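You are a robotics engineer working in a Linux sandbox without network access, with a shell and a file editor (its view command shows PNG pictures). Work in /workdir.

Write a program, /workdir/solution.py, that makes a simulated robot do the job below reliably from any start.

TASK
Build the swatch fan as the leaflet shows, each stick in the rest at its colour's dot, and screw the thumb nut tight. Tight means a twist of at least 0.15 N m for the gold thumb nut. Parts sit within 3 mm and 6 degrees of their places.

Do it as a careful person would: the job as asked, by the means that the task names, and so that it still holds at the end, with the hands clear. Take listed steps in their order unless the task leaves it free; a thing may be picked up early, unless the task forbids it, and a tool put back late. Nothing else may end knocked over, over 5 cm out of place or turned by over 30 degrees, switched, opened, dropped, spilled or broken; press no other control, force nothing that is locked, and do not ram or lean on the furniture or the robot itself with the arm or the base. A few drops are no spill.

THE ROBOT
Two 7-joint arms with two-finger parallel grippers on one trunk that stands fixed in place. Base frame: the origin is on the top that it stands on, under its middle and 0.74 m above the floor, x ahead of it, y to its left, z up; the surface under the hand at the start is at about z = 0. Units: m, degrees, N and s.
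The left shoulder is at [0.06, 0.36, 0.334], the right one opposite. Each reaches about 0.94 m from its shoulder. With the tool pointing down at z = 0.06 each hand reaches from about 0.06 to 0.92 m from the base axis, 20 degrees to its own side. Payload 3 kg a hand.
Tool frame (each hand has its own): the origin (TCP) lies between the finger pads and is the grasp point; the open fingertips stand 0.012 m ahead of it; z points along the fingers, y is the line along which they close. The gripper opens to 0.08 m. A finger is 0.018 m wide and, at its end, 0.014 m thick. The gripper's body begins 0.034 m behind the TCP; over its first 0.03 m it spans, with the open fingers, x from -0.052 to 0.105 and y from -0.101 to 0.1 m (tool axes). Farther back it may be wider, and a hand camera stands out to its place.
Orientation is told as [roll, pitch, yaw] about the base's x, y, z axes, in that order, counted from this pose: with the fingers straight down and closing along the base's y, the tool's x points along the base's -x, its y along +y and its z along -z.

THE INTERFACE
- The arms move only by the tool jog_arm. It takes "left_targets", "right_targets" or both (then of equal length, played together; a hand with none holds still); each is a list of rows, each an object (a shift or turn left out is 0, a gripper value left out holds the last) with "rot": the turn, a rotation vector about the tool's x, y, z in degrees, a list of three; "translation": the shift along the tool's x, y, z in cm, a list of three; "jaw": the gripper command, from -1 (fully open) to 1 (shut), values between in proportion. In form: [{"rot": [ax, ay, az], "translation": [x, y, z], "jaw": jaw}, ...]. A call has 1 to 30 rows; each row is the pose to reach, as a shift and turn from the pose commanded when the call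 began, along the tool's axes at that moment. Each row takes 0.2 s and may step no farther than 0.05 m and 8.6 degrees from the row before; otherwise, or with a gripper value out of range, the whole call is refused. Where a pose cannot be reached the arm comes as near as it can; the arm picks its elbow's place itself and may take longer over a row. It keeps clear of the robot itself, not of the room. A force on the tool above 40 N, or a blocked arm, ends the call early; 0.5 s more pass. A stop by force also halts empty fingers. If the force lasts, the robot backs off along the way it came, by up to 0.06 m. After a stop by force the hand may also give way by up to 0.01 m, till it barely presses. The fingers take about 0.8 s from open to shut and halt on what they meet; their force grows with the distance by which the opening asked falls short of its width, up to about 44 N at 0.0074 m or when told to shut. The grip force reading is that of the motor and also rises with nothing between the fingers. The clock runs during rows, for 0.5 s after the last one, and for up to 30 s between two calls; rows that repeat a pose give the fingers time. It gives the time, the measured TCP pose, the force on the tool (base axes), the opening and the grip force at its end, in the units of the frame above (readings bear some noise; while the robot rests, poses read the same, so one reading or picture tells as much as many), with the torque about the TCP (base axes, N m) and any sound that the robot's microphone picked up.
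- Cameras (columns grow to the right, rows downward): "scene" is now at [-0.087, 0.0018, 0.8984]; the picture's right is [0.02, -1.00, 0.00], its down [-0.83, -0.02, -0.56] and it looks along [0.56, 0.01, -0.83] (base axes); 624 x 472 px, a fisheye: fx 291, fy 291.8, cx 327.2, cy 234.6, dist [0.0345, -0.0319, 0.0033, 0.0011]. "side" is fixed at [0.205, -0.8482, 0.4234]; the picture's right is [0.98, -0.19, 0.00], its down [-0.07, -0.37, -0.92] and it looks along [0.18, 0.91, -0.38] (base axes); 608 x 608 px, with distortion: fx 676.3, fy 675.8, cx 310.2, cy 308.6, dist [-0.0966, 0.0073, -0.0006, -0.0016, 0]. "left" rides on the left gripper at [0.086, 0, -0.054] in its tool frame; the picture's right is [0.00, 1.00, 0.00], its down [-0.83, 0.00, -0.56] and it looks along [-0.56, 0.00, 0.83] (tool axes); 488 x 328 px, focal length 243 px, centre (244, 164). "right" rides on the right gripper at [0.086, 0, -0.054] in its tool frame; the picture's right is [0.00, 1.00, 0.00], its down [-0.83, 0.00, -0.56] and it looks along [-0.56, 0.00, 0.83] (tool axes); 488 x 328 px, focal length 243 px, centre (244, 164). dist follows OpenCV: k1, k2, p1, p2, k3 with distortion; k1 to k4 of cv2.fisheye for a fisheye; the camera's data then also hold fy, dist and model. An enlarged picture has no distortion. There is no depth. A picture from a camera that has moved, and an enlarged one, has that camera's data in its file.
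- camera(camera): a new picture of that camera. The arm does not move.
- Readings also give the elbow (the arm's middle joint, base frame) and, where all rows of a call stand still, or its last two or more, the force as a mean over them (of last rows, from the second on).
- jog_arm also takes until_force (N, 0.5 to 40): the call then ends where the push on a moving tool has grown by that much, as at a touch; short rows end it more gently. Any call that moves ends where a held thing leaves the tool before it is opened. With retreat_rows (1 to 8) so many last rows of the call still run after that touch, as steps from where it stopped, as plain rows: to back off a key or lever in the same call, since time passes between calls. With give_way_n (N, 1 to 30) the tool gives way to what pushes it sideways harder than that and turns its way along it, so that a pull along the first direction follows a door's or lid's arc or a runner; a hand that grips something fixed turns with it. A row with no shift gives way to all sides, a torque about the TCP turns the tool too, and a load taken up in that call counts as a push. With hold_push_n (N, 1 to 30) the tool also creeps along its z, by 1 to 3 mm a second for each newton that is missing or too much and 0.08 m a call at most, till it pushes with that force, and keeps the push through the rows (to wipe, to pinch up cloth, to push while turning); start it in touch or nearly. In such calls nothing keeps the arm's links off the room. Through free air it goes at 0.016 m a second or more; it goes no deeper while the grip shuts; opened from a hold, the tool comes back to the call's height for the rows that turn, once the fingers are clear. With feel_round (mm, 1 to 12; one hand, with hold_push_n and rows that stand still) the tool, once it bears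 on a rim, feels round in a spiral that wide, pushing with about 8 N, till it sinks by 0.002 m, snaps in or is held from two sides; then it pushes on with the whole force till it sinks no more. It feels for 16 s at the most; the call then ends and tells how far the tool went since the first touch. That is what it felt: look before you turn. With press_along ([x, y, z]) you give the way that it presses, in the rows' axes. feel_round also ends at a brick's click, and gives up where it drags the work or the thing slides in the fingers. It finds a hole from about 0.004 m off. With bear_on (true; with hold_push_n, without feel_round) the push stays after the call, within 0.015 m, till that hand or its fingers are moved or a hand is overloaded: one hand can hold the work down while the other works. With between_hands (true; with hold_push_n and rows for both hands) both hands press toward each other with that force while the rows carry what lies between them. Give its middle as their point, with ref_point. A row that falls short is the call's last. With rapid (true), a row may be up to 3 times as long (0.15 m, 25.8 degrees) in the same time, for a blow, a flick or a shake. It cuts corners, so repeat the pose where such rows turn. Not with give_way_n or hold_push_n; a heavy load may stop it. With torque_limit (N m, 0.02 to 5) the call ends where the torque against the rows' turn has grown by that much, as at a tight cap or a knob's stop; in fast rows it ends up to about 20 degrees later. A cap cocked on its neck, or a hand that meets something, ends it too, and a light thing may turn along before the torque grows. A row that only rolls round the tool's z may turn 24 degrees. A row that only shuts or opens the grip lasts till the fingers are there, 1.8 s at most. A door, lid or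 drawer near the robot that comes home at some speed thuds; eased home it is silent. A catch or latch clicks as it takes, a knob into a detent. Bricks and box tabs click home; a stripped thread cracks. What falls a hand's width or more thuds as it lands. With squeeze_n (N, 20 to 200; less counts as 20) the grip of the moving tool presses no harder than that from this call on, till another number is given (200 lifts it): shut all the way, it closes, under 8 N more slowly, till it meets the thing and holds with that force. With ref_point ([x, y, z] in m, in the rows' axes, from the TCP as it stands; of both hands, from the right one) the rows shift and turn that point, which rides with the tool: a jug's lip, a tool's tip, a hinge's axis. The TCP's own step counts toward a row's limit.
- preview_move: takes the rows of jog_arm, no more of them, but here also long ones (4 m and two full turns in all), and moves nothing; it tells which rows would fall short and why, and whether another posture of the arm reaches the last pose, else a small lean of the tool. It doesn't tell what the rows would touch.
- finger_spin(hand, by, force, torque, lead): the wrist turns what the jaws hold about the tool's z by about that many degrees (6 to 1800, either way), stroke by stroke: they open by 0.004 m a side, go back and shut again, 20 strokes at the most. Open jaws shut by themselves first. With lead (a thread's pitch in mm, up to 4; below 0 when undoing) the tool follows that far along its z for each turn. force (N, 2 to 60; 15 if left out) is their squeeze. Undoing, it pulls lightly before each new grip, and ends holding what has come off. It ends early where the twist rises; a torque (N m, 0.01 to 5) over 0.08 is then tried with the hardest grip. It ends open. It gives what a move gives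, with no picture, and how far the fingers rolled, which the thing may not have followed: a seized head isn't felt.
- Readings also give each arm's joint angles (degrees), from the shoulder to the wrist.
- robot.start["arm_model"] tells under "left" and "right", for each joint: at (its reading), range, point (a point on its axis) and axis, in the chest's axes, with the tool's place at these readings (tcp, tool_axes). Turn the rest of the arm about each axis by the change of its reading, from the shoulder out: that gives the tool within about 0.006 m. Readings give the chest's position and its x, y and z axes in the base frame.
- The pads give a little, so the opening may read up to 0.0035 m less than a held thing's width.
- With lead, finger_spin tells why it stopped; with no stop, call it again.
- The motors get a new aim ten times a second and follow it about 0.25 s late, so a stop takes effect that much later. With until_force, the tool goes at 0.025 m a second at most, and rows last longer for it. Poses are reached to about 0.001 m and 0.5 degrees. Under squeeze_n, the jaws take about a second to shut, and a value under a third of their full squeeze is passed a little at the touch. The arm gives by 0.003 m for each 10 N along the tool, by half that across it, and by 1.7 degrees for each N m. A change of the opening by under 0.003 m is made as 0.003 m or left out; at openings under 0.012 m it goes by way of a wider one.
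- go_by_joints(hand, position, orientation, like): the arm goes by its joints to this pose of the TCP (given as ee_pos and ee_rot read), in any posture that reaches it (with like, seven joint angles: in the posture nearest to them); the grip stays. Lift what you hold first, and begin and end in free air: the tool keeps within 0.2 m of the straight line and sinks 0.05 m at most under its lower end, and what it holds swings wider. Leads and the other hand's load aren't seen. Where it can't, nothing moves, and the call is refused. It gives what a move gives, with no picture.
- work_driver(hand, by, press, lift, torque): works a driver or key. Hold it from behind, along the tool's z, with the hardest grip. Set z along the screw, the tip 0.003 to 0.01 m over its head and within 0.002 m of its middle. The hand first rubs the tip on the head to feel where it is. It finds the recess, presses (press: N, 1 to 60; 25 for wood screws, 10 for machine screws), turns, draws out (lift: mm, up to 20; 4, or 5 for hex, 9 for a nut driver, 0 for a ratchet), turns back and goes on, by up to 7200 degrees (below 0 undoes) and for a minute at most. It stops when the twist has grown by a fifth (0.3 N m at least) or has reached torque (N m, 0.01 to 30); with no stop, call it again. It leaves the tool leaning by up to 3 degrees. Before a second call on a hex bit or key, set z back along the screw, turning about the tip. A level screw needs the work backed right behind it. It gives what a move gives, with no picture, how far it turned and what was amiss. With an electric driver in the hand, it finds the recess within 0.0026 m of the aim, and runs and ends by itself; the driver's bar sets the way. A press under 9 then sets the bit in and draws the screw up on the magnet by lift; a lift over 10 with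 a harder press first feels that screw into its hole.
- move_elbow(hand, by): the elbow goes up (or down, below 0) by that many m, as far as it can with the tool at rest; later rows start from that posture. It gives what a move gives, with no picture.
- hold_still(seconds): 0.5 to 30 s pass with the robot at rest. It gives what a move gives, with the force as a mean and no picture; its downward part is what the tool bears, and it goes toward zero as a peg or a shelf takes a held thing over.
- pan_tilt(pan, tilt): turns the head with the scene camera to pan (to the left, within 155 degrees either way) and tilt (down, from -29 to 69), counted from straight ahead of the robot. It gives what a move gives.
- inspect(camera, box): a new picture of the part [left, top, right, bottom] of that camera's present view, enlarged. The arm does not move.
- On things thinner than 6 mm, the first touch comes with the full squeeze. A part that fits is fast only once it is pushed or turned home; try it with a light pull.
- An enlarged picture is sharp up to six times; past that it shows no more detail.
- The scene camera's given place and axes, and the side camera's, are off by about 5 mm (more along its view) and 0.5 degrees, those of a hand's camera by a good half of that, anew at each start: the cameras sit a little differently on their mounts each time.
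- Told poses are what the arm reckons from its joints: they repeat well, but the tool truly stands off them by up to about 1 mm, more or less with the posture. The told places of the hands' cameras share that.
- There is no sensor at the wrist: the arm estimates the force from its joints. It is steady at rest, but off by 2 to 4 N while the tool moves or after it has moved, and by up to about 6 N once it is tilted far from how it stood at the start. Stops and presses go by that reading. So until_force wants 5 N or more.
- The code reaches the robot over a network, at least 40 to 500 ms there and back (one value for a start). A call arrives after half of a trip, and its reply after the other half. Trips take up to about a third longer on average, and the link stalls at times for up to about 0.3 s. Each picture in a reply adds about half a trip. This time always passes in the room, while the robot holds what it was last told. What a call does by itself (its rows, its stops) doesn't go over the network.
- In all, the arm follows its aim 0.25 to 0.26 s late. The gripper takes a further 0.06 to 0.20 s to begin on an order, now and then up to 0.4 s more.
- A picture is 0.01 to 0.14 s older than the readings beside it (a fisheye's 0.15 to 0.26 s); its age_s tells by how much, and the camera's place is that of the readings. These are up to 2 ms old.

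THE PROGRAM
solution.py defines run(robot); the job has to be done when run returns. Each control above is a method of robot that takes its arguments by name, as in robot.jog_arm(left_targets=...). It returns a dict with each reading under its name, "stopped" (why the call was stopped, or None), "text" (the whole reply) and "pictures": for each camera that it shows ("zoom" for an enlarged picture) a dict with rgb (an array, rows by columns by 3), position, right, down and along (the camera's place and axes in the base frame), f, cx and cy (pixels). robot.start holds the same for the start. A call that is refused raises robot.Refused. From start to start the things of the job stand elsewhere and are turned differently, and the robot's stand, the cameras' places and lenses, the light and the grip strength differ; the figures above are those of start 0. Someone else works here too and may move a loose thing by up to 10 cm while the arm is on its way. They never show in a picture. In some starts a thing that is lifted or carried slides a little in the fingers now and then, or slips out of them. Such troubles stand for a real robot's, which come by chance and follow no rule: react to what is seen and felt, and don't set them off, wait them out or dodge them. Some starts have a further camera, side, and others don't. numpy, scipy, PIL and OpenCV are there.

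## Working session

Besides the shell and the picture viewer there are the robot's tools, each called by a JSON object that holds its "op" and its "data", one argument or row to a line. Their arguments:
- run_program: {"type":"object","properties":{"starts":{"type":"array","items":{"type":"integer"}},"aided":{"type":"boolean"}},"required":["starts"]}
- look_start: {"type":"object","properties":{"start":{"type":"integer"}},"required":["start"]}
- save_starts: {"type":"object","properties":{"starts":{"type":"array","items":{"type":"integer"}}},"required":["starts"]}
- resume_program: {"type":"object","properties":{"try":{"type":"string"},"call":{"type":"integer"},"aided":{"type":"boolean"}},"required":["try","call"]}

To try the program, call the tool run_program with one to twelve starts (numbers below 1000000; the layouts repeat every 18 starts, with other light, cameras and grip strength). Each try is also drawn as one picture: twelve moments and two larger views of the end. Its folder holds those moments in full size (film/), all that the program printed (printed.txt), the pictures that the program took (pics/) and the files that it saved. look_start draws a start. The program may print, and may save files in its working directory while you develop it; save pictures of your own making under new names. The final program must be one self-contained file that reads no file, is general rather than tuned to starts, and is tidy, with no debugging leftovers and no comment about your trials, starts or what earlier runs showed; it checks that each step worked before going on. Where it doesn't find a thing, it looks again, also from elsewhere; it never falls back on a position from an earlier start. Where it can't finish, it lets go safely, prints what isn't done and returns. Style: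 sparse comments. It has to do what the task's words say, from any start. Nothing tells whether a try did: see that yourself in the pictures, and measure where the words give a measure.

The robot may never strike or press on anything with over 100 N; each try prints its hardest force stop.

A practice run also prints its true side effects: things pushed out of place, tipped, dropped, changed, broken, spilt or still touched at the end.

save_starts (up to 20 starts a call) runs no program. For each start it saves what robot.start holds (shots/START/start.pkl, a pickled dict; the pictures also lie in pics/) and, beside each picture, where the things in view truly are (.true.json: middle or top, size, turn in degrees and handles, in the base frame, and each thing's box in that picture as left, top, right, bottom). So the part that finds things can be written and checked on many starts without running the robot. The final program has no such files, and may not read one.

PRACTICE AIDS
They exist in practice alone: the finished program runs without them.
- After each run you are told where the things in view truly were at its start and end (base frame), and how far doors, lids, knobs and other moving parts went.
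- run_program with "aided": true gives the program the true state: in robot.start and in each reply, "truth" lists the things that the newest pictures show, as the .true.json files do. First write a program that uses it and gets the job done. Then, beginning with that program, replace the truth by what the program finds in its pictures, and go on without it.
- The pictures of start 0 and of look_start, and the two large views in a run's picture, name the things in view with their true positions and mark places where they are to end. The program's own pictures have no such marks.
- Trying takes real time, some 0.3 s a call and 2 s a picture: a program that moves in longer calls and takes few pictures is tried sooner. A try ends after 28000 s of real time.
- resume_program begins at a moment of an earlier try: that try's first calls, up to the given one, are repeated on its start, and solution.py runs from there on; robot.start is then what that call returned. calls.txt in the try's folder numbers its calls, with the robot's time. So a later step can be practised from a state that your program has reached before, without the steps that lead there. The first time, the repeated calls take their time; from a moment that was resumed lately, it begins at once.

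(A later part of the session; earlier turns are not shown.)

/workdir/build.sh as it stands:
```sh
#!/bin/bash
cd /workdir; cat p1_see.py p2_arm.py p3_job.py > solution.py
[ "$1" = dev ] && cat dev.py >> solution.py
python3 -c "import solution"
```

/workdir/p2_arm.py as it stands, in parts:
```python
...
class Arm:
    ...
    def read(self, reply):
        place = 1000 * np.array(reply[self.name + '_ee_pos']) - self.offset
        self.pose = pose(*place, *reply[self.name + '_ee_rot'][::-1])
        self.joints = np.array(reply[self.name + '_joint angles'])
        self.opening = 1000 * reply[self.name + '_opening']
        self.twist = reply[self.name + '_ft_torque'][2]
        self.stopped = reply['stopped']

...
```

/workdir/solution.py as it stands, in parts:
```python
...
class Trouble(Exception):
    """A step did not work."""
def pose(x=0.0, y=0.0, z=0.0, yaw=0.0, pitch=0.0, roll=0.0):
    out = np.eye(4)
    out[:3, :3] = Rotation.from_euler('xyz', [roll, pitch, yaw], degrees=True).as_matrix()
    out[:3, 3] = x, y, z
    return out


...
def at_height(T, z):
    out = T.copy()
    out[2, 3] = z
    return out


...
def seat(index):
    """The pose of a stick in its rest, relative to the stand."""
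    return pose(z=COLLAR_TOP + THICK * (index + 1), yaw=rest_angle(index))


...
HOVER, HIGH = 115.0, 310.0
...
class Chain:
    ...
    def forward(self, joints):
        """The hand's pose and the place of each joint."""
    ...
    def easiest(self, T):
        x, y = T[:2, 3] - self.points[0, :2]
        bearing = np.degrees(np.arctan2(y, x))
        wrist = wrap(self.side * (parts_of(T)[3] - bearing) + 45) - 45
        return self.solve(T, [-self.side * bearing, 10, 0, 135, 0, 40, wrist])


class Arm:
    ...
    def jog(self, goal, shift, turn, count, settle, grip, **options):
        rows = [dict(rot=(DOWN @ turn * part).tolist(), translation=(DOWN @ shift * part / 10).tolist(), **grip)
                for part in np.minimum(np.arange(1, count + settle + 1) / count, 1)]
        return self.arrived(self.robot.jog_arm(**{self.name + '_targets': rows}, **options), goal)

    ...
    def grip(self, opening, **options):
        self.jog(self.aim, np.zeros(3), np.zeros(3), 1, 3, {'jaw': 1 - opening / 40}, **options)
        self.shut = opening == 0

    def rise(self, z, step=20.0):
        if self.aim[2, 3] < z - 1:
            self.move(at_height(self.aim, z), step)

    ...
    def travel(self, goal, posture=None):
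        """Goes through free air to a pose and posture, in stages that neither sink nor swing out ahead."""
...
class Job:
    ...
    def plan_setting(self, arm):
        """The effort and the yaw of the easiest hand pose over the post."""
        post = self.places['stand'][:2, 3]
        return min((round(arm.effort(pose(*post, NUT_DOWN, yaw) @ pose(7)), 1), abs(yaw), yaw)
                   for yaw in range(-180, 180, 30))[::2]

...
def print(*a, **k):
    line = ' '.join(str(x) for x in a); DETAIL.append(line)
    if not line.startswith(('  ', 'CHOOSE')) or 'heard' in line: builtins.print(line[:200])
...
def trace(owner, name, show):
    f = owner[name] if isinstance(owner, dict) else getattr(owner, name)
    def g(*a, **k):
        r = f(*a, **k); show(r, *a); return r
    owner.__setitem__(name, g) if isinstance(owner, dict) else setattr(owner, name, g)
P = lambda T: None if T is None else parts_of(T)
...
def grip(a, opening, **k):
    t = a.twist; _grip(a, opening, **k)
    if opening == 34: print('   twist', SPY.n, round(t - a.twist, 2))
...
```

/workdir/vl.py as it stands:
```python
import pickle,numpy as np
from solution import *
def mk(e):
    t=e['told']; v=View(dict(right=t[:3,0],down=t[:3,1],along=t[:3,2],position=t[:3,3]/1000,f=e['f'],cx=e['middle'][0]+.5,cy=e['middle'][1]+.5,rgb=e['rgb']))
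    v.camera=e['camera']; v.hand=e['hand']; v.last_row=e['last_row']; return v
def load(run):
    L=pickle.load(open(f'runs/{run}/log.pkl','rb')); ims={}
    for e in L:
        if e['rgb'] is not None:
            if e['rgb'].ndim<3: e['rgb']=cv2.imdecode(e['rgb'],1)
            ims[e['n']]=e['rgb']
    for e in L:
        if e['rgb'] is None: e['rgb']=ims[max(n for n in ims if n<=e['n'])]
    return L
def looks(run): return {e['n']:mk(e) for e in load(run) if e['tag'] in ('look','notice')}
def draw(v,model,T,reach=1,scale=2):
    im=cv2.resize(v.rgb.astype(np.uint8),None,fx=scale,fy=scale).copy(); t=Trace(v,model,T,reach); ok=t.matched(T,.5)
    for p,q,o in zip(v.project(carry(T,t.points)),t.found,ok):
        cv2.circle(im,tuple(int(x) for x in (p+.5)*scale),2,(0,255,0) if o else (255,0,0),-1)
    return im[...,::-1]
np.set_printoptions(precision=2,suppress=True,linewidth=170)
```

```bash
cd /workdir && cut -c1-220 runs/025_start34/detail.txt | sed -n 1,110p
```

```text
   notice 7 {'teal': [264, -11, -81], 'purple': [266, -11, -29], 'blue': [266, -11, -55], 'green': [259, -11, -104], 'yellow': [318, 154, -59], 'stand': [256, -10, -104]}
   notice 8 {'teal': [264, -11, -81], 'purple': [266, -11, -29], 'blue': [266, -11, -55], 'green': [259, -11, -104], 'yellow': [318, 154, -59], 'stand': [256, -10, -104], 'red': [274, 237, 9]}
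   notice 9 {'teal': [264, -11, -81], 'purple': [266, -11, -29], 'blue': [266, -11, -55], 'green': [259, -11, -104], 'yellow': [318, 154, -59], 'stand': [256, -10, -104], 'red': [274, 237, 9], 'orange': [254, -244, -7], 
   notice 10 {'teal': [264, -11, -81], 'purple': [266, -11, -29], 'blue': [266, -11, -55], 'green': [259, -11, -104], 'yellow': [318, 154, -59], 'stand': [256, -10, -104], 'red': [274, 237, 9], 'orange': [254, -244, -7],
CHOOSE yellow left 70/0 {'l70/0': 8.0, 'l70/12': 9.6, 'l70/22': 11.4, 'l70/30': 13.6, 'l45/0': 8.5, 'l45/12': 10.0, 'l45/22': 11.3, 'l45/30': 12.3, 'l84/0': 9.1, 'l84/12': 11.3, 'l84/22': 14.1, 'l84/30': 17.0, 'l24/0': 1
   stand 14 [ 258.72  -10.28    2.57 -104.44]
   stand 16 [ 259.73   -9.27    2.39 -104.26]
   stand 18 [ 259.38  -10.02    2.58 -104.53]
   stand 21 [ 259.66  -12.      2.24 -104.53]
   calib [-0.92 -1.56  2.71  0.29  0.18 -0.26] [ 260.8   -10.57    0.   -104.65] 0.2148524334897862
   offset left [-0.41 -0.55  0.  ] [-86.67  -0.08  53.5 ]
  # 22 jog_arm left 349.7 [0.2309, -0.0773, 0.1749] [0.3, 0.1, 49.9]  F [-0.5, -0.5, -0.3] 0.0201 0.1 
  # POSTURE 23 left [ 71.   2. -15. 150.   1.  29.  50.] [ 88.   2. -33. 150.   2.  28.  50.]
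   stick 25 [ 320.78  152.71   10.65  -60.64    2.78 -179.62]
  # 26 jog_arm left 357.5 [0.3544, 0.0912, 0.0504] [0.2, 0.0, -60.5]  F [0.4, -0.8, -0.4] 0.0201 0.0 
   stick 27 [ 320.59  152.85    9.74  -60.63    4.75 -178.98]
  # 28 jog_arm left 361.8 [0.3555, 0.0902, 0.0138] [-0.2, 4.7, -60.6]  F [1.6, -0.7, -0.1] 0.0201 0.1 
   stick 29 [ 320.69  153.07    9.33  -60.6     4.37 -178.87]
  # 30 jog_arm left 364.3 [0.3553, 0.0902, 0.0138] [-0.2, 4.7, -60.6]  F [1.7, -0.6, -0.2] 0.0102 35.3 
  # 31 jog_arm left 366.8 [0.3547, 0.0908, 0.0537] [-0.2, 4.8, -60.6]  F [-0.2, -0.4, -0.4] 0.0102 36.1 
   pinch 31 10.200000000000001 36.1
  # 32 jog_arm right 369.6 [0.5701, -0.3604, 0.3301] [0.1, 0.1, -0.1]  F [-0.5, 1.7, -1.2] 0.0258 0.0 
  # 33 jog_arm left 371.5 [0.355, 0.0907, 0.1154] [-0.2, 4.7, -60.6]  F [0.8, -0.8, -1.9] 0.0102 35.7 
  # 44 jog_arm left 392.1 [0.3571, 0.0096, 0.2196] [-90.1, 0.3, -0.4]  F [-2.0, -1.3, -2.1] 0.0099 35.6 
  # 45 jog_arm right 395.8 [0.3234, -0.0047, 0.2198] [89.8, 0.1, 0.2]  F [-2.7, 0.7, -0.5] 0.0258 0.1 
  # 46 jog_arm right 397.9 [0.3233, -0.0048, 0.2198] [90.3, 0.1, 0.2]  F [-2.0, 0.6, 1.3] 0.0102 36.4 
  # 47 jog_arm left 399.8 [0.3572, 0.0096, 0.2196] [-90.1, 0.2, -0.4]  F [-2.0, -1.3, -2.1] 0.0258 0.0 
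  # 48 jog_arm left 402.2 [0.3569, 0.0594, 0.2201] [-90.1, 0.2, -0.4]  F [-1.1, -1.7, -1.6] 0.0258 0.1 
  # 49 jog_arm right 404.8 [0.3231, -0.0546, 0.2196] [90.3, 0.1, 0.1]  F [-2.9, 1.7, 0.4] 0.0102 36.2 
  # 64 jog_arm right 435.9 [0.3257, 0.1563, 0.0549] [0.0, -0.1, 8.9]  F [0.1, 1.4, 0.0] 0.0102 36.2 
  # 65 jog_arm right 440.1 [0.3256, 0.1571, 0.0278] [0.0, -0.6, 8.8]  F [-0.3, 2.6, 0.8] 0.0102 35.8 stopped in row 16 (right hand): the force on the tool changed by as much as was asked; the commanded pose now lies on t
  # 66 jog_arm right 442.0 [0.3257, 0.1571, 0.0279] [0.0, -0.6, 8.8]  F [-0.3, 2.6, 1.0] 0.018 0.0 
  # 67 jog_arm right 445.3 [0.326, 0.1572, 0.1157] [0.0, -0.6, 8.8]  F [-0.4, 2.9, -0.6] 0.018 0.0 
CHOOSE yellow left 70/12 {'l70/0': 0.5, 'l70/12': 0.7, 'l70/22': 1.2, 'l70/30': 1.5, 'r70/0': 3.1, 'r70/12': 12.4}
  # 68 jog_arm left 448.5 [0.5695, 0.3597, 0.3298] [0.0, 0.2, -0.2]  F [-0.1, -1.2, -0.8] 0.0198 0.0 
   stick 76 [290.37 151.69  21.85   8.95   1.84  -1.28]
  # 77 jog_arm left 465.3 [0.3585, 0.1614, 0.0577] [0.2, 12.1, 9.0]  F [1.6, 1.2, -0.9] 0.0198 0.1 
   stick 78 [290.22 151.74  20.5    8.97   1.19  -0.76]
  # 79 jog_arm left 469.2 [0.359, 0.1619, 0.0258] [0.2, 12.1, 9.1]  F [1.1, 0.2, 0.8] 0.0198 0.1 
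   stick 80 [289.99 151.82  19.7    8.93   0.4   -0.65]
  # 81 jog_arm left 471.7 [0.359, 0.1619, 0.0258] [0.2, 12.1, 9.0]  F [1.1, 0.2, 0.8] 0.0099 36.6 
  # 82 jog_arm left 474.2 [0.3583, 0.1619, 0.0655] [0.2, 12.1, 9.0]  F [1.5, -1.2, 0.2] 0.0099 35.5 
   pinch 82 9.9 35.5
   held 83 [70.28  0.38  6.57  0.06 11.76] eye [ 28.86 161.98  59.57]
  # 84 jog_arm left 476.5 [0.3589, 0.1617, 0.1149] [0.2, 12.1, 9.1]  F [-0.4, 0.5, -0.9] 0.0099 35.6 
   held 87 [70.73  0.13  8.67 -0.27 13.11] eye [ -1.29  -0.43 104.42]
   stand 87 [ 260.    -10.35   -0.51 -104.63]
  # 88 jog_arm left 483.2 [0.2262, -0.0759, 0.0783] [0.5, 13.1, -129.8]  F [0.0, -0.9, -1.3] 0.0099 36.0 
   held 89 [70.72  0.12  8.69 -0.26 13.16] eye [ 10.91 -10.86  69.38]
   stand 89 [ 259.96  -10.54   -0.73 -104.72]
   tip 90 [0.2 0.4 0. ] 0.62
  # 91 jog_arm left 486.5 [0.2142, -0.0661, 0.0804] [0.5, 13.1, -129.8]  F [0.0, -0.6, -0.9] 0.0099 35.9 
  # 92 jog_arm left 489.0 [0.2143, -0.065, 0.0728] [0.5, 13.1, -129.8]  F [0.4, -0.3, -0.3] 0.0099 36.1 
   held 93 [70.66  0.13  8.75 -0.24 13.06] eye [-1.07 -0.32 64.05]
  # 94 jog_arm left 491.3 [0.215, -0.0654, 0.0808] [0.5, 13.1, -129.8]  F [-0.7, -0.8, -0.9] 0.0099 36.0 
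  # 95 jog_arm left 493.8 [0.215, -0.0655, 0.0731] [0.5, 13.1, -129.8]  F [0.2, -0.8, -0.5] 0.0099 36.3 
   held 96 [70.68  0.13  8.74 -0.22 13.09] eye [-0.51 -0.63 64.43]
  # 97 jog_arm left 496.1 [0.2156, -0.0653, 0.0805] [0.5, 13.1, -129.8]  F [-0.7, -0.1, -1.7] 0.0099 36.1 
  # 98 jog_arm left 498.6 [0.2156, -0.0651, 0.0729] [0.5, 13.1, -129.8]  F [0.1, -0.1, -1.2] 0.0099 36.2 
   held 99 [70.67  0.15  8.73 -0.19 13.11] eye [ 0.27 -0.15 64.  ]
   centred 99 True
  # 100 jog_arm left 502.2 [0.2153, -0.0648, 0.0634] [0.5, 13.1, -129.8]  F [0.6, -0.6, -1.3] 0.0099 35.9 
   held 101 [70.68  0.15  8.69 -0.22 13.04] eye [ 0.24 -0.01 55.13]
  # 102 jog_arm left 506.1 [0.2152, -0.0646, 0.0479] [0.5, 13.1, -129.8]  F [0.2, -1.2, -0.2] 0.0099 35.8 
   held 103 [70.7   0.19  8.71 -0.16 13.11] eye [ 0.18  0.18 39.23]
   in_seat 103 True [-0.25  0.02  0.23 -0.25  0.03  0.26]
  # 104 jog_arm left 508.8 [0.2152, -0.0645, 0.0479] [0.5, 13.1, -129.8]  F [0.3, -1.2, -0.2] 0.0147 0.0 
  # 105 jog_arm left 511.7 [0.2156, -0.0646, 0.0892] [0.5, 13.1, -129.8]  F [0.1, -0.8, -0.4] 0.0147 0.0 
  # 106 jog_arm left 513.0 [0.2157, -0.0645, 0.0892] [0.0, 12.1, -129.9]  F [0.4, -0.9, 0.0] 0.0147 0.1 
   in_seat 107 True [-0.24 -0.13  1.19 -0.25 -0.24 -0.49]
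END t None calls 107
```

View /workdir/runs/025_start34/film.png

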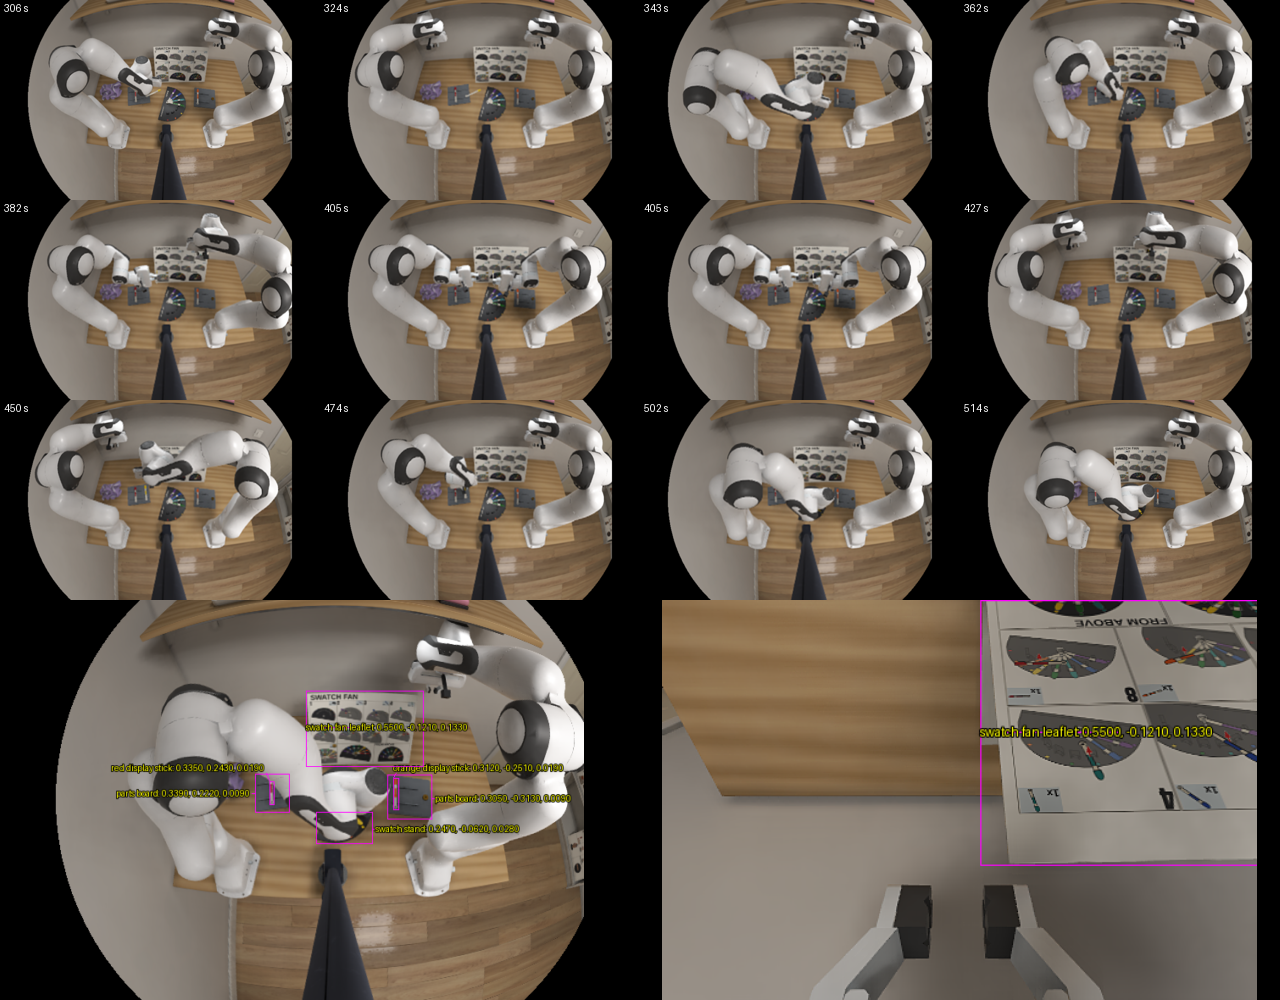

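```bash
cd /workdir; grep -n -B8 -A12 "held thing left" runs/023_start19/detail.txt | cut -c1-200 | head -50; grep -l "held thing left" runs/*/detail.txt
```

```text
82-   in_seat 152 True [ 0.11  0.06  0.12  0.11 -0.23 -0.11]
83-   in_seat 156 True [-0.09 -0.22  1.16 -0.11  0.52 -0.46]
84-CHOOSE yellow right 0 {'l12': 9.9, 'l22': 5.0, 'l30': 17.1, 'r0': 0.0, 'r12': 0.4, 'r22': 0.8, 'r30': 1.2}
85-   stick 161 [237.6  259.21  22.49 -11.16   2.28]
86-   stick 163 [237.79 259.39  20.85 -11.2    0.82]
87-   stick 165 [237.69 259.53  20.29 -11.17   0.32]
88-   pinch 167 10.200000000000001 27.5
89-   held 168 [69.81 -0.25  5.76  0.38 -0.  ] eye [-11.38 235.68  59.39]
90:  # 170 go_by_joints right 255.7 [0.2998, 0.1967, 0.1171] [0.0, 0.0, 16.2] [66.7, 27.2, 0.0, 115.0, 0.0, 37.8, 50.5] F [1.4, -0.3, -0.8] 0.0 19.6 stopped (right hand): the held thing left the tool;
91:     TEXT heard: thud | stopped (right hand): the held thing left the tool; the commanded pose is now the measured one
92-yellow stick: the right arm did not get to its goal
93-   notice 178 {'blue': [249, 24, 144], 'orange': [229, -161, 4], 'stand': [249, 25, 94], 'green': [249, 25, 94], 'red': [249, 333, -11], 'purple': [250, 25, 169], 'teal': [249, 25, 119], 'nut': [29
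94-   notice 179 {'blue': [249, 24, 144], 'orange': [229, -161, 4], 'stand': [249, 25, 94], 'green': [249, 25, 94], 'red': [249, 333, -11], 'purple': [250, 25, 169], 'teal': [249, 25, 119], 'nut': [29
95-   notice 180 {'blue': [249, 24, 144], 'orange': [229, -161, 4], 'stand': [249, 25, 94], 'green': [249, 25, 94], 'red': [249, 333, -11], 'purple': [250, 25, 169], 'teal': [249, 25, 119], 'nut': [29
96-   notice 181 {'blue': [249, 24, 144], 'orange': [229, -161, 4], 'stand': [249, 25, 94], 'green': [249, 25, 94], 'red': [249, 333, -11], 'purple': [250, 25, 169], 'teal': [249, 25, 119], 'nut': [29
97-CHOOSE yellow right 12 {'l0': 19.1, 'l12': 6.9, 'l22': 4.5, 'l30': 17.4, 'r0': 0.0, 'r12': 0.4, 'r22': 0.7, 'r30': 1.0}
98-   stick 187 [230.94 181.05   6.16   7.02   2.88]
99-   stick 189 [230.58 181.33   4.14   6.91   1.29]
100-  # 190 jog_arm right 289.3 [0.3004, 0.1902, 0.0138] [0.1, 11.8, 7.1]  F [1.2, 0.4, 1.1] 0.0201 0.1 stopped in row 12 (right hand): the force on the tool changed by as much as was asked; the comma
101-   stick 191 [230.64 181.44   3.26   6.88   0.49]
102-   pinch 193 9.9 26.9
103-   held 194 [70.14 -0.32 11.32  0.08 11.12] eye [-19.19 157.19  43.52]
runs/023_start19/detail.txt
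runs/023_start34/detail.txt
```

```bash
cd /workdir && cat > drops.py <<'E'


# ================================================================ dev: let go on purpose, to test the recovery
PER_STICK, PER_NUT = 1, 2
NDROP, RNG = Counter(), {}
def let_go(j, goal):
    rng = RNG.setdefault(0, np.random.default_rng(int(1e4 * abs(j.robot.start['left_ee_pos'][0] + j.robot.start['right_ee_pos'][1])) + 1))
    arm = j.holder; NDROP[j.load] += 1
    arm.rise(HOVER)
    goal = at_height(goal, HOVER); part = rng.uniform(0, 1)
    joints = arm.joints + (arm.chain.easiest(goal)[1] - arm.joints) * part
    T = at_height(arm.chain.forward(joints)[0], HOVER); T[0, 3] = min(T[0, 3], max(goal[0, 3], arm.pose[0, 3]))
    arm.travel(T, joints)
    way = goal[:3, 3] - T[:3, 3]; way = way / (np.linalg.norm(way) + 1e-6) * min(np.linalg.norm(way), rng.uniform(0, 60))
    arm.jog(pose(*way) @ T, T[:3, :3].T @ way, np.zeros(3), 3, 2, {'jaw': 0})
    print('TEST DROP', j.load, 'call', SPY.n, round(part, 2), P(T @ j.held)[:4].round())
    arm.grip(0)
    raise Trouble('let go for the test')
_seat, _set = Job.seat_stick, Job.set_nut
def seat_stick(j, index):
    if NDROP[j.load] < PER_STICK: let_go(j, j.places['stand'] @ seat(index) @ j.hold)
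    return _seat(j, index)
def set_nut(j):
    if NDROP['nut'] < PER_NUT: let_go(j, pose(*j.places['stand'][:2, 3], 100, j.plan_setting(j.holder)[1]))
    return _set(j)
Job.seat_stick, Job.set_nut = seat_stick, set_nut
trace(Job, 'turn_over', lambda r, j: print('turned over', SPY.n))
trace(Job, 'put_back', lambda r, j: print('put back', SPY.n))
E
./build.sh dev && cat drops.py >> solution.py && python3 -c "import solution"
```

```text
(no output)
```

{"op": "run_program", "data": {
  "starts": [1,2,8,9,10,12,16,17]
}}

```text
start 1: the program ran to its end; ended at 620 s after 335 calls; force stops 0; side effects: none; picture: runs/026_start1/film.png
truly, at the start (base frame, m): swatch stand middle [0.246, 0.078, 0.028], turned 4.0 degrees; purple display stick middle [0.303, 0.289, 0.019], turned -101.0 degrees; blue display stick middle [0.29, -0.189, 0.019], turned -87.0 degrees; teal display stick middle [0.293, -0.231, 0.019], turned -87.0 degrees; green display stick middle [0.319, 0.371, 0.019], turned -101.0 degrees; yellow display stick middle [0.295, 0.247, 0.019], turned -101.0 degrees; orange display stick middle [0.288, -0.147, 0.019], turned -87.0 degrees; red display stick middle [0.311, 0.33, 0.019], turned -101.0 degrees; gold thumb nut middle [0.291, -0.273, 0.015], turned 93.0 degrees; swatch fan leaflet middle [0.565, 0.079, 0.133], turned -89.0 degrees; parts board middle [0.308, 0.309, 0.009], turned -101.0 degrees
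truly, at the end (base frame, m): swatch stand middle [0.246, 0.078, 0.028], turned 4.0 degrees; purple display stick middle [0.192, 0.035, 0.026], turned 80.0 degrees; blue display stick middle [0.202, 0.059, 0.029], turned 54.0 degrees; teal display stick middle [0.297, 0.005, 0.02], turned -86.0 degrees; green display stick middle [0.319, 0.371, 0.019], turned -101.0 degrees; yellow display stick middle [0.295, 0.247, 0.019], turned -101.0 degrees; orange display stick middle [0.288, -0.147, 0.019], turned -87.0 degrees; red display stick middle [0.311, 0.33, 0.019], turned -101.0 degrees; gold thumb nut middle [0.291, -0.273, 0.015], turned 93.0 degrees; swatch fan leaflet middle [0.565, 0.079, 0.133], turned -89.0 degrees; parts board middle [0.308, 0.309, 0.009], turned -101.0 degrees; purple towel middle [0.368, 0.564, 0.023], its own corners [[0.29, 0.628, 0.003], [0.362, 0.511, 0.002], [0.479, 0.507, 0.003], [0.334, 0.646, 0.011]], 25% lying open
TEST DROP purple call 36 0.41 [228. 142. 110.  62.]
purple stick: let go for the test
TEST DROP blue call 93 0.41 [ 253. -150.  102.   61.]
blue stick: let go for the test
TEST DROP teal call 148 0.78 [273. -56. 105.  94.]
teal stick: let go for the test
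teal stick: the teal is not where it was
teal stick: the teal is not where it was
teal stick: the teal is not where it was
teal stick: the teal is not where it was
teal stick: the teal is not where it was
teal stick: the teal is not where it was
teal stick: the teal is not where it was
teal stick: the teal is not where it was
teal stick: the teal is not where it was
teal stick: the teal is not where it was
teal stick: the teal is not where it was
teal stick: the teal is not where it was
teal stick: the teal is not where it was
Not done: the teal stick is not in place, nor what comes after it.
END t 620.3 calls 335

start 2: the program ran to its end; ended at 975 s after 561 calls; force stops 0; side effects: none; picture: runs/026_start2/film.png
truly, at the start (base frame, m): swatch stand middle [0.237, -0.049, 0.028], turned 158.0 degrees; purple display stick middle [0.297, 0.199, 0.019], turned -90.0 degrees; blue display stick middle [0.309, -0.289, 0.019], turned -90.0 degrees; teal display stick middle [0.309, -0.331, 0.019], turned -90.0 degrees; green display stick middle [0.297, 0.283, 0.019], turned -90.0 degrees; yellow display stick middle [0.298, 0.157, 0.019], turned -90.0 degrees; orange display stick middle [0.309, -0.247, 0.019], turned -90.0 degrees; red display stick middle [0.297, 0.241, 0.019], turned -90.0 degrees; gold thumb nut middle [0.305, -0.373, 0.015], turned 90.0 degrees; swatch fan leaflet middle [0.53, 0.014, 0.133], turned -86.0 degrees; parts board middle [0.31, -0.31, 0.009], turned -90.0 degrees
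truly, at the end (base frame, m): swatch stand middle [0.239, -0.049, 0.028], turned 158.0 degrees; purple display stick middle [0.306, -0.035, 0.026], turned -127.0 degrees; blue display stick middle [0.287, -0.052, 0.029], turned -152.0 degrees; teal display stick middle [0.261, -0.059, 0.032], turned -177.0 degrees; green display stick middle [0.299, 0.048, 0.01], turned 37.0 degrees; yellow display stick middle [0.298, 0.157, 0.019], turned -90.0 degrees; orange display stick middle [0.309, -0.247, 0.019], turned -90.0 degrees; red display stick middle [0.297, 0.241, 0.019], turned -90.0 degrees; gold thumb nut middle [0.305, -0.373, 0.015], turned 90.0 degrees; purple towel middle [0.368, 0.464, 0.023], its own corners [[0.29, 0.528, 0.003], [0.362, 0.411, 0.002], [0.479, 0.407, 0.003], [0.334, 0.546, 0.011]], 25% lying open; parts board middle [0.31, -0.31, 0.009], turned -90.0 degrees; swatch fan leaflet middle [0.53, 0.014, 0.133], turned -86.0 degrees; parts board middle [0.298, 0.22, 0.009], turned -90.0 degrees
TEST DROP purple call 37 0.95 [256.   9. 110. -36.]
purple stick: let go for the test
purple stick: the fingers did not get round the purple stick
purple stick: the fingers did not get round the purple stick
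purple stick: the purple is not where it was
purple stick: the purple is not where it was
turned over 147
put back 155
TEST DROP blue call 201 0.86 [256. -42. 110. -54.]
blue stick: let go for the test
blue stick: the fingers did not get round the blue stick
put back 238
     TEXT left joints allow a turn about the tool's z of: [270.0, -120.0] | heard: thud
TEST DROP teal call 280 0.42 [ 251. -197.  111.  -36.]
teal stick: let go for the test
teal stick: the fingers did not get round the teal stick
teal stick: the fingers did not get round the teal stick
teal stick: the fingers did not get round the teal stick
put back 334
     TEXT left joints allow a turn about the tool's z of: [200.0, -140.0] | heard: thud
TEST DROP green call 377 0.77 [287.  91. 105. -86.]
green stick: let go for the test
green stick: the fingers did not get round the green stick
green stick: the fingers did not get round the green stick
green stick: the green is not where it was
green stick: the green is not where it was
green stick: the fingers did not get round the green stick
green stick: the fingers did not get round the green stick
green stick: the green is not where it was
green stick: the green is not where it was
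green stick: the fingers did not get round the green stick
green stick: the green is not where it was
green stick: the fingers did not get round the green stick
green stick: the green is not where it was
green stick: the fingers did not get round the green stick
Not done: the green stick is not in place, nor what comes after it.
END t 974.5 calls 561

start 8: the program ran to its end; ended at 253 s after 164 calls; force stops 0; side effects: none; picture: runs/026_start8/film.png
truly, at the start (base frame, m): swatch stand middle [0.319, 0.065, 0.028], turned -85.0 degrees; purple display stick middle [0.309, 0.299, 0.019], turned -90.0 degrees; blue display stick middle [0.307, -0.203, 0.019], turned -90.0 degrees; teal display stick middle [0.308, -0.245, 0.019], turned -90.0 degrees; green display stick middle [0.309, 0.383, 0.019], turned -90.0 degrees; yellow display stick middle [0.309, 0.257, 0.019], turned -90.0 degrees; orange display stick middle [0.307, -0.161, 0.019], turned -90.0 degrees; red display stick middle [0.309, 0.341, 0.019], turned -90.0 degrees; gold thumb nut middle [0.261, -0.295, 0.015], turned 104.0 degrees; swatch fan leaflet middle [0.58, 0.119, 0.133], turned -77.0 degrees; parts board middle [0.31, 0.32, 0.009], turned -90.0 degrees
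truly, at the end (base frame, m): swatch stand middle [0.319, 0.065, 0.028], turned -85.0 degrees; purple display stick middle [0.301, 0.218, 0.002], turned -90.0 degrees; blue display stick middle [0.307, -0.203, 0.019], turned -90.0 degrees; teal display stick middle [0.308, -0.245, 0.019], turned -90.0 degrees; green display stick middle [0.309, 0.383, 0.019], turned -90.0 degrees; yellow display stick middle [0.309, 0.257, 0.019], turned -90.0 degrees; orange display stick middle [0.307, -0.161, 0.019], turned -90.0 degrees; red display stick middle [0.309, 0.341, 0.019], turned -90.0 degrees; gold thumb nut middle [0.261, -0.295, 0.015], turned 104.0 degrees; swatch fan leaflet middle [0.58, 0.119, 0.133], turned -77.0 degrees; parts board middle [0.31, 0.32, 0.009], turned -90.0 degrees; purple towel middle [0.368, 0.564, 0.023], its own corners [[0.29, 0.628, 0.003], [0.362, 0.511, 0.002], [0.479, 0.507, 0.003], [0.334, 0.646, 0.011]], 25% lying open; parts board middle [0.308, -0.224, 0.009], turned -90.0 degrees
     TEXT right joints allow a turn about the tool's z of: [110.0, -280.0] | heard: thud
TEST DROP purple call 39 0.4 [249. 201. 110.  32.]
purple stick: let go for the test
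purple stick: the fingers did not get round the purple stick
purple stick: the fingers did not get round the purple stick
purple stick: the fingers did not get round the purple stick
purple stick: the fingers did not get round the purple stick
purple stick: the fingers did not get round the purple stick
purple stick: the fingers did not get round the purple stick
purple stick: the fingers did not get round the purple stick
purple stick: the fingers did not get round the purple stick
purple stick: the fingers did not get round the purple stick
purple stick: the fingers did not get round the purple stick
purple stick: the fingers did not get round the purple stick
purple stick: the fingers did not get round the purple stick
purple stick: the fingers did not get round the purple stick
Not done: the purple stick is not in place, nor what comes after it.
END t 252.8 calls 164

start 9: the program ran to its end; ended at 948 s after 578 calls; force stops 0; side effects: none; picture: runs/026_start9/film.png
truly, at the start (base frame, m): swatch stand middle [0.228, 0.038, 0.028], turned -14.0 degrees; purple display stick middle [0.31, 0.253, 0.019], turned -92.0 degrees; blue display stick middle [0.276, -0.247, 0.019], turned -92.0 degrees; teal display stick middle [0.274, -0.289, 0.019], turned -92.0 degrees; green display stick middle [0.313, 0.337, 0.019], turned -92.0 degrees; yellow display stick middle [0.308, 0.211, 0.019], turned -92.0 degrees; orange display stick middle [0.277, -0.205, 0.019], turned -92.0 degrees; red display stick middle [0.311, 0.295, 0.019], turned -92.0 degrees; gold thumb nut middle [0.268, -0.331, 0.015], turned 88.0 degrees; swatch fan leaflet middle [0.565, 0.033, 0.133], turned -83.0 degrees; parts board middle [0.276, -0.268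, 0.009], turned -92.0 degrees; parts board middle [0.311, 0.274, 0.009], turned -92.0 degrees
truly, at the end (base frame, m): swatch stand middle [0.228, 0.038, 0.028], turned -14.0 degrees; purple display stick middle [0.164, 0.016, 0.026], turned 61.0 degrees; blue display stick middle [0.18, 0.034, 0.029], turned 36.0 degrees; teal display stick middle [0.204, 0.045, 0.032], turned 11.0 degrees; green display stick middle [0.228, 0.044, 0.035], turned -13.0 degrees; yellow display stick middle [0.261, 0.038, 0.032], turned 151.0 degrees; orange display stick middle [0.277, -0.205, 0.019], turned -92.0 degrees; red display stick middle [0.311, 0.295, 0.019], turned -92.0 degrees; gold thumb nut middle [0.268, -0.331, 0.015], turned 88.0 degrees; purple towel middle [0.368, 0.514, 0.023], its own corners [[0.29, 0.578, 0.003], [0.362, 0.461, 0.002], [0.479, 0.457, 0.003], [0.334, 0.596, 0.011]], 25% lying open; swatch fan leaflet middle [0.565, 0.033, 0.133], turned -83.0 degrees; parts board middle [0.311, 0.274, 0.009], turned -92.0 degrees; parts board middle [0.276, -0.268, 0.009], turned -92.0 degrees
TEST DROP purple call 39 0.8 [218.  16. 110. 121.]
purple stick: let go for the test
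     TEXT right joints allow a turn about the tool's z of: [110.0, -210.0] | heard: thud
TEST DROP blue call 101 0.19 [ 221. -228.  107.   22.]
blue stick: let go for the test
     TEXT right joints allow a turn about the tool's z of: [130.0, -200.0] | heard: thud
TEST DROP teal call 161 0.68 [ 257. -123.  106.   69.]
teal stick: let go for the test
teal stick: the fingers did not get round the teal stick
teal stick: the teal is not where it was
turned over 255
put back 264
     TEXT right joints allow a turn about the tool's z of: [110.0, -280.0] | heard: thud
TEST DROP green call 315 0.43 [235. 202. 111.  31.]
green stick: let go for the test
green stick: the fingers did not get round the green stick
turned over 376
put back 385
TEST DROP yellow call 437 0.89 [218.  12. 111.  46.]
yellow stick: let go for the test
yellow stick: the fingers did not get round the yellow stick
yellow stick: the fingers did not get round the yellow stick
yellow stick: the fingers did not get round the yellow stick
yellow stick: the fingers did not get round the yellow stick
yellow stick: the fingers did not get round the yellow stick
yellow stick: the fingers did not get round the yellow stick
yellow stick: the fingers did not get round the yellow stick
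yellow stick: the fingers did not get round the yellow stick
yellow stick: the yellow is not where it was
yellow stick: the yellow is not where it was
yellow stick: the yellow is not where it was
yellow stick: the fingers did not get round the yellow stick
yellow stick: the fingers did not get round the yellow stick
Not done: the yellow stick is not in place, nor what comes after it.
END t 947.8 calls 578

start 10: the program ran to its end; ended at 596 s after 258 calls; force stops 2, the hardest at 40 N; side effects: none; picture: runs/026_start10/film.png
truly, at the start (base frame, m): swatch stand middle [0.229, 0.016, 0.028], turned 9.0 degrees; purple display stick middle [0.253, 0.231, 0.019], turned -93.0 degrees; blue display stick middle [0.26, -0.236, 0.019], turned -92.0 degrees; teal display stick middle [0.258, -0.278, 0.019], turned -92.0 degrees; green display stick middle [0.258, 0.314, 0.019], turned -93.0 degrees; yellow display stick middle [0.251, 0.189, 0.019], turned -93.0 degrees; orange display stick middle [0.261, -0.194, 0.019], turned -92.0 degrees; red display stick middle [0.255, 0.272, 0.019], turned -93.0 degrees; gold thumb nut middle [0.23, -0.321, 0.015], turned 44.0 degrees; swatch fan leaflet middle [0.518, 0.033, 0.133], turned -96.0 degrees; parts board middle [0.26, -0.257, 0.009], turned -92.0 degrees
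truly, at the end (base frame, m): swatch stand middle [0.229, 0.016, 0.028], turned 9.0 degrees; purple display stick middle [0.194, 0.029, 0.029], turned -148.0 degrees; blue display stick middle [0.26, -0.236, 0.019], turned -92.0 degrees; teal display stick middle [0.258, -0.278, 0.019], turned -92.0 degrees; green display stick middle [0.258, 0.314, 0.019], turned -93.0 degrees; yellow display stick middle [0.251, 0.189, 0.019], turned -93.0 degrees; orange display stick middle [0.261, -0.194, 0.019], turned -92.0 degrees; red display stick middle [0.255, 0.272, 0.019], turned -93.0 degrees; gold thumb nut middle [0.23, -0.321, 0.015], turned 44.0 degrees; swatch fan leaflet middle [0.518, 0.033, 0.133], turned -96.0 degrees; purple towel middle [0.318, 0.514, 0.023], its own corners [[0.24, 0.578, 0.003], [0.312, 0.461, 0.002], [0.429, 0.457, 0.003], [0.283, 0.596, 0.011]], 25% lying open
TEST DROP purple call 39 0.75 [239. -12. 111. 131.]
purple stick: let go for the test
purple stick: the purple is not where it was
purple stick: the purple is not where it was
purple stick: the purple is not where it was
purple stick: the fingers did not get round the purple stick
purple stick: the fingers did not get round the purple stick
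purple stick: the purple is not where it was
purple stick: the purple is not where it was
purple stick: the purple is not where it was
purple stick: the fingers did not get round the purple stick
purple stick: the purple is not where it was
purple stick: the purple is not where it was
purple stick: the purple is not where it was
purple stick: the purple is not where it was
Not done: the purple stick is not in place, nor what comes after it.
END t 595.6 calls 258

start 12: the program ran to its end; ended at 956 s after 616 calls; force stops 4, the hardest at 40 N; side effects: none; picture: runs/026_start12/film.png
truly, at the start (base frame, m): swatch stand middle [0.295, 0.003, 0.028], turned -81.0 degrees; purple display stick middle [0.335, 0.256, 0.019], turned -94.0 degrees; blue display stick middle [0.275, -0.239, 0.019], turned -91.0 degrees; teal display stick middle [0.274, -0.281, 0.019], turned -91.0 degrees; green display stick middle [0.341, 0.34, 0.019], turned -94.0 degrees; yellow display stick middle [0.332, 0.214, 0.019], turned -94.0 degrees; orange display stick middle [0.276, -0.197, 0.019], turned -91.0 degrees; red display stick middle [0.338, 0.298, 0.019], turned -94.0 degrees; gold thumb nut middle [0.269, -0.322, 0.015], turned 89.0 degrees; swatch fan leaflet middle [0.569, 0.123, 0.133], turned -83.0 degrees; parts board middle [0.275, -0.26, 0.009], turned -91.0 degrees; parts board middle [0.337, 0.277, 0.009], turned -94.0 degrees
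truly, at the end (base frame, m): swatch stand middle [0.295, 0.005, 0.028], turned -81.0 degrees; purple display stick middle [0.248, 0.055, 0.026], turned -5.0 degrees; blue display stick middle [0.272, 0.048, 0.029], turned -30.0 degrees; teal display stick middle [0.292, 0.029, 0.032], turned -56.0 degrees; green display stick middle [0.301, 0.005, 0.035], turned -81.0 degrees; yellow display stick middle [0.3, -0.02, 0.038], turned -105.0 degrees; orange display stick middle [0.28, -0.156, 0.002], turned -90.0 degrees; red display stick middle [0.338, 0.299, 0.019], turned -94.0 degrees; gold thumb nut middle [0.268, -0.321, 0.015], turned 88.0 degrees; swatch fan leaflet middle [0.569, 0.123, 0.133], turned -83.0 degrees; purple towel middle [0.368, 0.514, 0.023], its own corners [[0.29, 0.578, 0.003], [0.362, 0.461, 0.002], [0.479, 0.457, 0.003], [0.333, 0.596, 0.011]], 25% lying open; parts board middle [0.337, 0.278, 0.009], turned -94.0 degrees
TEST DROP purple call 34 0.66 [245.  81. 110.  54.]
purple stick: let go for the test
purple stick: the fingers did not get round the purple stick
put back 74
     TEXT right joints allow a turn about the tool's z of: [120.0, -260.0] | heard: thud
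TEST DROP blue call 117 0.88 [242. -38. 108.  51.]
blue stick: let go for the test
     TEXT left joints allow a turn about the tool's z of: [330.0, -40.0] | heard: thud
TEST DROP teal call 190 0.6 [ 236. -124.  110.   20.]
teal stick: let go for the test
teal stick: the right hand did not get to its goal
teal stick: the left hand did not get to its goal
teal stick: the right hand did not get to its goal
teal stick: the fingers did not get round the teal stick
teal stick: the left hand did not get to its goal
teal stick: the fingers did not get round the teal stick
put back 271
TEST DROP green call 321 1.0 [244.  -3. 110.   9.]
green stick: let go for the test
TEST DROP yellow call 386 0.57 [269.  95. 110. -10.]
yellow stick: let go for the test
yellow stick: the fingers did not get round the yellow stick
yellow stick: the fingers did not get round the yellow stick
yellow stick: the fingers did not get round the yellow stick
put back 446
     TEXT left joints allow a turn about the tool's z of: [300.0, -100.0] | heard: thud | stops so far: 4, the hardest at 40 N
TEST DROP orange call 493 0.35 [ 227. -128.  110.  -15.]
orange stick: let go for the test
orange stick: the fingers did not get round the orange stick
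orange stick: the fingers did not get round the orange stick
orange stick: the fingers did not get round the orange stick
orange stick: the fingers did not get round the orange stick
orange stick: the fingers did not get round the orange stick
orange stick: the fingers did not get round the orange stick
orange stick: the fingers did not get round the orange stick
orange stick: the fingers did not get round the orange stick
orange stick: the fingers did not get round the orange stick
orange stick: the fingers did not get round the orange stick
orange stick: the fingers did not get round the orange stick
orange stick: the fingers did not get round the orange stick
orange stick: the fingers did not get round the orange stick
Not done: the orange stick is not in place, nor what comes after it.
END t 956.4 calls 616

start 16: the program ran to its end; ended at 1345 s after 794 calls; force stops 1, the hardest at 40 N; side effects: none; picture: runs/026_start16/film.png
truly, at the start (base frame, m): swatch stand middle [0.247, -0.062, 0.028], turned 165.0 degrees; purple display stick middle [0.341, 0.202, 0.019], turned -81.0 degrees; blue display stick middle [0.307, -0.292, 0.019], turned -97.0 degrees; teal display stick middle [0.301, -0.334, 0.019], turned -97.0 degrees; green display stick middle [0.329, 0.285, 0.019], turned -81.0 degrees; yellow display stick middle [0.348, 0.16, 0.019], turned -81.0 degrees; orange display stick middle [0.312, -0.251, 0.019], turned -97.0 degrees; red display stick middle [0.335, 0.243, 0.019], turned -81.0 degrees; gold thumb nut middle [0.292, -0.375, 0.015], turned 83.0 degrees; swatch fan leaflet middle [0.55, -0.121, 0.133], turned -89.0 degrees; parts board middle [0.305, -0.313, 0.009], turned -97.0 degrees
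truly, at the end (base frame, m): swatch stand middle [0.251, -0.063, 0.028], turned 166.0 degrees; purple display stick middle [0.315, -0.04, 0.026], turned -119.0 degrees; blue display stick middle [0.299, -0.06, 0.029], turned -144.0 degrees; teal display stick middle [0.275, -0.07, 0.032], turned -169.0 degrees; green display stick middle [0.243, -0.08, 0.033], turned 176.0 degrees; yellow display stick middle [0.176, -0.116, 0.022], turned 139.0 degrees; orange display stick middle [0.512, 0.327, 0.002], turned -88.0 degrees; red display stick middle [0.335, 0.243, 0.019], turned -81.0 degrees; gold thumb nut middle [0.292, -0.375, 0.015], turned 83.0 degrees; swatch fan leaflet middle [0.55, -0.121, 0.133], turned -89.0 degrees; purple towel middle [0.368, 0.464, 0.023], its own corners [[0.29, 0.528, 0.003], [0.362, 0.411, 0.002], [0.479, 0.407, 0.003], [0.334, 0.546, 0.011]], 25% lying open; parts board middle [0.305, -0.313, 0.009], turned -97.0 degrees; parts board middle [0.339, 0.222, 0.009], turned -81.0 degrees
     TEXT right joints allow a turn about the tool's z of: [100.0, -310.0] | heard: thud, thud
TEST DROP purple call 35 0.33 [281. 129. 110.  -4.]
purple stick: let go for the test
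     TEXT left joints allow a turn about the tool's z of: [260.0, -140.0] | heard: thud | stops so far: 1, the hardest at 40 N
TEST DROP blue call 109 0.84 [261. -57. 110. -48.]
blue stick: let go for the test
TEST DROP teal call 169 0.05 [ 241. -314.  110.  -11.]
teal stick: let go for the test
TEST DROP green call 230 0.35 [279. 204. 107. -31.]
green stick: let go for the test
green stick: the fingers did not get round the green stick
green stick: the fingers did not get round the green stick
green stick: the fingers did not get round the green stick
green stick: the fingers did not get round the green stick
green stick: the fingers did not get round the green stick
green stick: the fingers did not get round the green stick
green stick: the fingers did not get round the green stick
put back 344
     TEXT left joints allow a turn about the tool's z of: [230.0, -100.0] | heard: thud | stops so far: 1, the hardest at 40 N
TEST DROP yellow call 397 0.26 [278. 133. 110. -28.]
yellow stick: let go for the test
orange stick: the orange is not where it was
TEST DROP orange call 481 0.71 [ 260.  -47.  111. -113.]
orange stick: let go for the test
orange stick: the fingers did not get round the orange stick
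orange stick: the fingers did not get round the orange stick
orange stick: the other hand did not get hold of the stick
     TEXT left joints allow a turn about the tool's z of: [210.0, -120.0] | heard: thud | stops so far: 1, the hardest at 40 N
orange stick: the orange was not found
orange stick: the orange was not found
orange stick: the orange is not where it was
orange stick: the orange is not where it was
orange stick: the orange is not where it was
orange stick: the orange is not where it was
orange stick: the orange is not where it was
orange stick: the orange is not where it was
orange stick: the orange is not where it was
Not done: the orange stick is not in place, nor what comes after it.
END t 1344.7 calls 794

start 17: the program ran to its end; ended at 1160 s after 671 calls; force stops 2, the hardest at 40 N; side effects: none; picture: runs/026_start17/film.png
truly, at the start (base frame, m): swatch stand middle [0.228, 0.006, 0.028], turned -155.0 degrees; purple display stick middle [0.318, 0.249, 0.019], turned -103.0 degrees; blue display stick middle [0.28, -0.235, 0.019], turned -88.0 degrees; teal display stick middle [0.281, -0.277, 0.019], turned -88.0 degrees; green display stick middle [0.336, 0.331, 0.019], turned -103.0 degrees; yellow display stick middle [0.309, 0.208, 0.019], turned -103.0 degrees; orange display stick middle [0.278, -0.193, 0.019], turned -88.0 degrees; red display stick middle [0.327, 0.29, 0.019], turned -103.0 degrees; gold thumb nut middle [0.279, -0.319, 0.015], turned 92.0 degrees; swatch fan leaflet middle [0.58, 0.063, 0.133], turned -81.0 degrees; parts board middle [0.281, -0.256, 0.009], turned -88.0 degrees
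truly, at the end (base frame, m): swatch stand middle [0.228, 0.006, 0.028], turned -155.0 degrees; purple display stick middle [0.265, 0.064, 0.026], turned -81.0 degrees; blue display stick middle [0.263, 0.039, 0.033], turned -105.0 degrees; teal display stick middle [0.252, 0.016, 0.034], turned -130.0 degrees; green display stick middle [0.231, 0.0, 0.036], turned -155.0 degrees; yellow display stick middle [0.276, 0.126, 0.02], turned -66.0 degrees; orange display stick middle [0.263, 0.039, 0.029], turned -105.0 degrees; red display stick middle [0.327, 0.289, 0.019], turned -103.0 degrees; gold thumb nut middle [0.279, -0.319, 0.015], turned 92.0 degrees; swatch fan leaflet middle [0.58, 0.063, 0.133], turned -81.0 degrees; purple towel middle [0.368, 0.514, 0.023], its own corners [[0.29, 0.578, 0.003], [0.362, 0.461, 0.002], [0.479, 0.457, 0.003], [0.333, 0.596, 0.011]], 25% lying open; parts board middle [0.323, 0.269, 0.009], turned -103.0 degrees; parts board middle [0.281, -0.256, 0.009], turned -88.0 degrees
     TEXT right joints allow a turn about the tool's z of: [90.0, -310.0] | heard: thud
TEST DROP purple call 40 0.66 [228. 129. 110.   2.]
purple stick: let go for the test
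TEST DROP blue call 112 0.14 [ 220. -199.  111.   -0.]
blue stick: let go for the test
blue stick: the stick did not go down into its rest
put back 166
TEST DROP teal call 209 0.24 [ 222. -206.  110.   -8.]
teal stick: let go for the test
     TEXT left joints allow a turn about the tool's z of: [210.0, -120.0] | heard: thud
TEST DROP green call 269 0.56 [286. 182. 108. -43.]
green stick: let go for the test
green stick: the fingers did not get round the green stick
green stick: the fingers did not get round the green stick
green stick: the fingers did not get round the green stick
green stick: the fingers did not get round the green stick
green stick: the fingers did not get round the green stick
green stick: the fingers did not get round the green stick
green stick: the fingers did not get round the green stick
put back 379
     TEXT left joints allow a turn about the tool's z of: [210.0, -110.0] | heard: thud | stops so far: 2, the hardest at 40 N
TEST DROP yellow call 424 0.41 [246. 162. 107. -45.]
yellow stick: let go for the test
yellow stick: the yellow is not where it was
yellow stick: the yellow is not where it was
yellow stick: the yellow is not where it was
yellow stick: the yellow is not where it was
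yellow stick: the yellow is not where it was
yellow stick: the yellow is not where it was
yellow stick: the yellow is not where it was
yellow stick: the yellow is not where it was
yellow stick: the yellow is not where it was
yellow stick: the yellow is not where it was
yellow stick: the yellow is not where it was
yellow stick: the yellow is not where it was
yellow stick: the yellow is not where it was
Not done: the yellow stick is not in place, nor what comes after it.
END t 1159.6 calls 671
```

```bash
cd /workdir && cat > an20.py <<'E'
from vl import *
import sys,re
ims=[]
for s in (1,2,8,9,10,12,16,17):
    run=f'026_start{s}'; L=load(run); txt=open(f'runs/{run}/detail.txt').read()
    n0=int(re.findall(r'TEST DROP \w+ call (\d+)',txt)[-1])
    looks_=[e for e in L if e['tag']=='look' and e['n']>n0]
    for e in looks_[:2]+[looks_[-1]]:
        im=cv2.resize(e['rgb'],(488,328)).copy(); cv2.putText(im,f"s{s} {e['n']}",(5,20),0,.6,(255,255,0),2); ims.append(im)
for k,o in ((0,'a.png'),(12,'b.png')):
    cv2.imwrite(o,np.vstack([np.hstack(ims[i:i+3]) for i in range(k,k+12,3)])[...,::-1])
E
./build.sh && python3 an20.py
```

```text
(no output)
```

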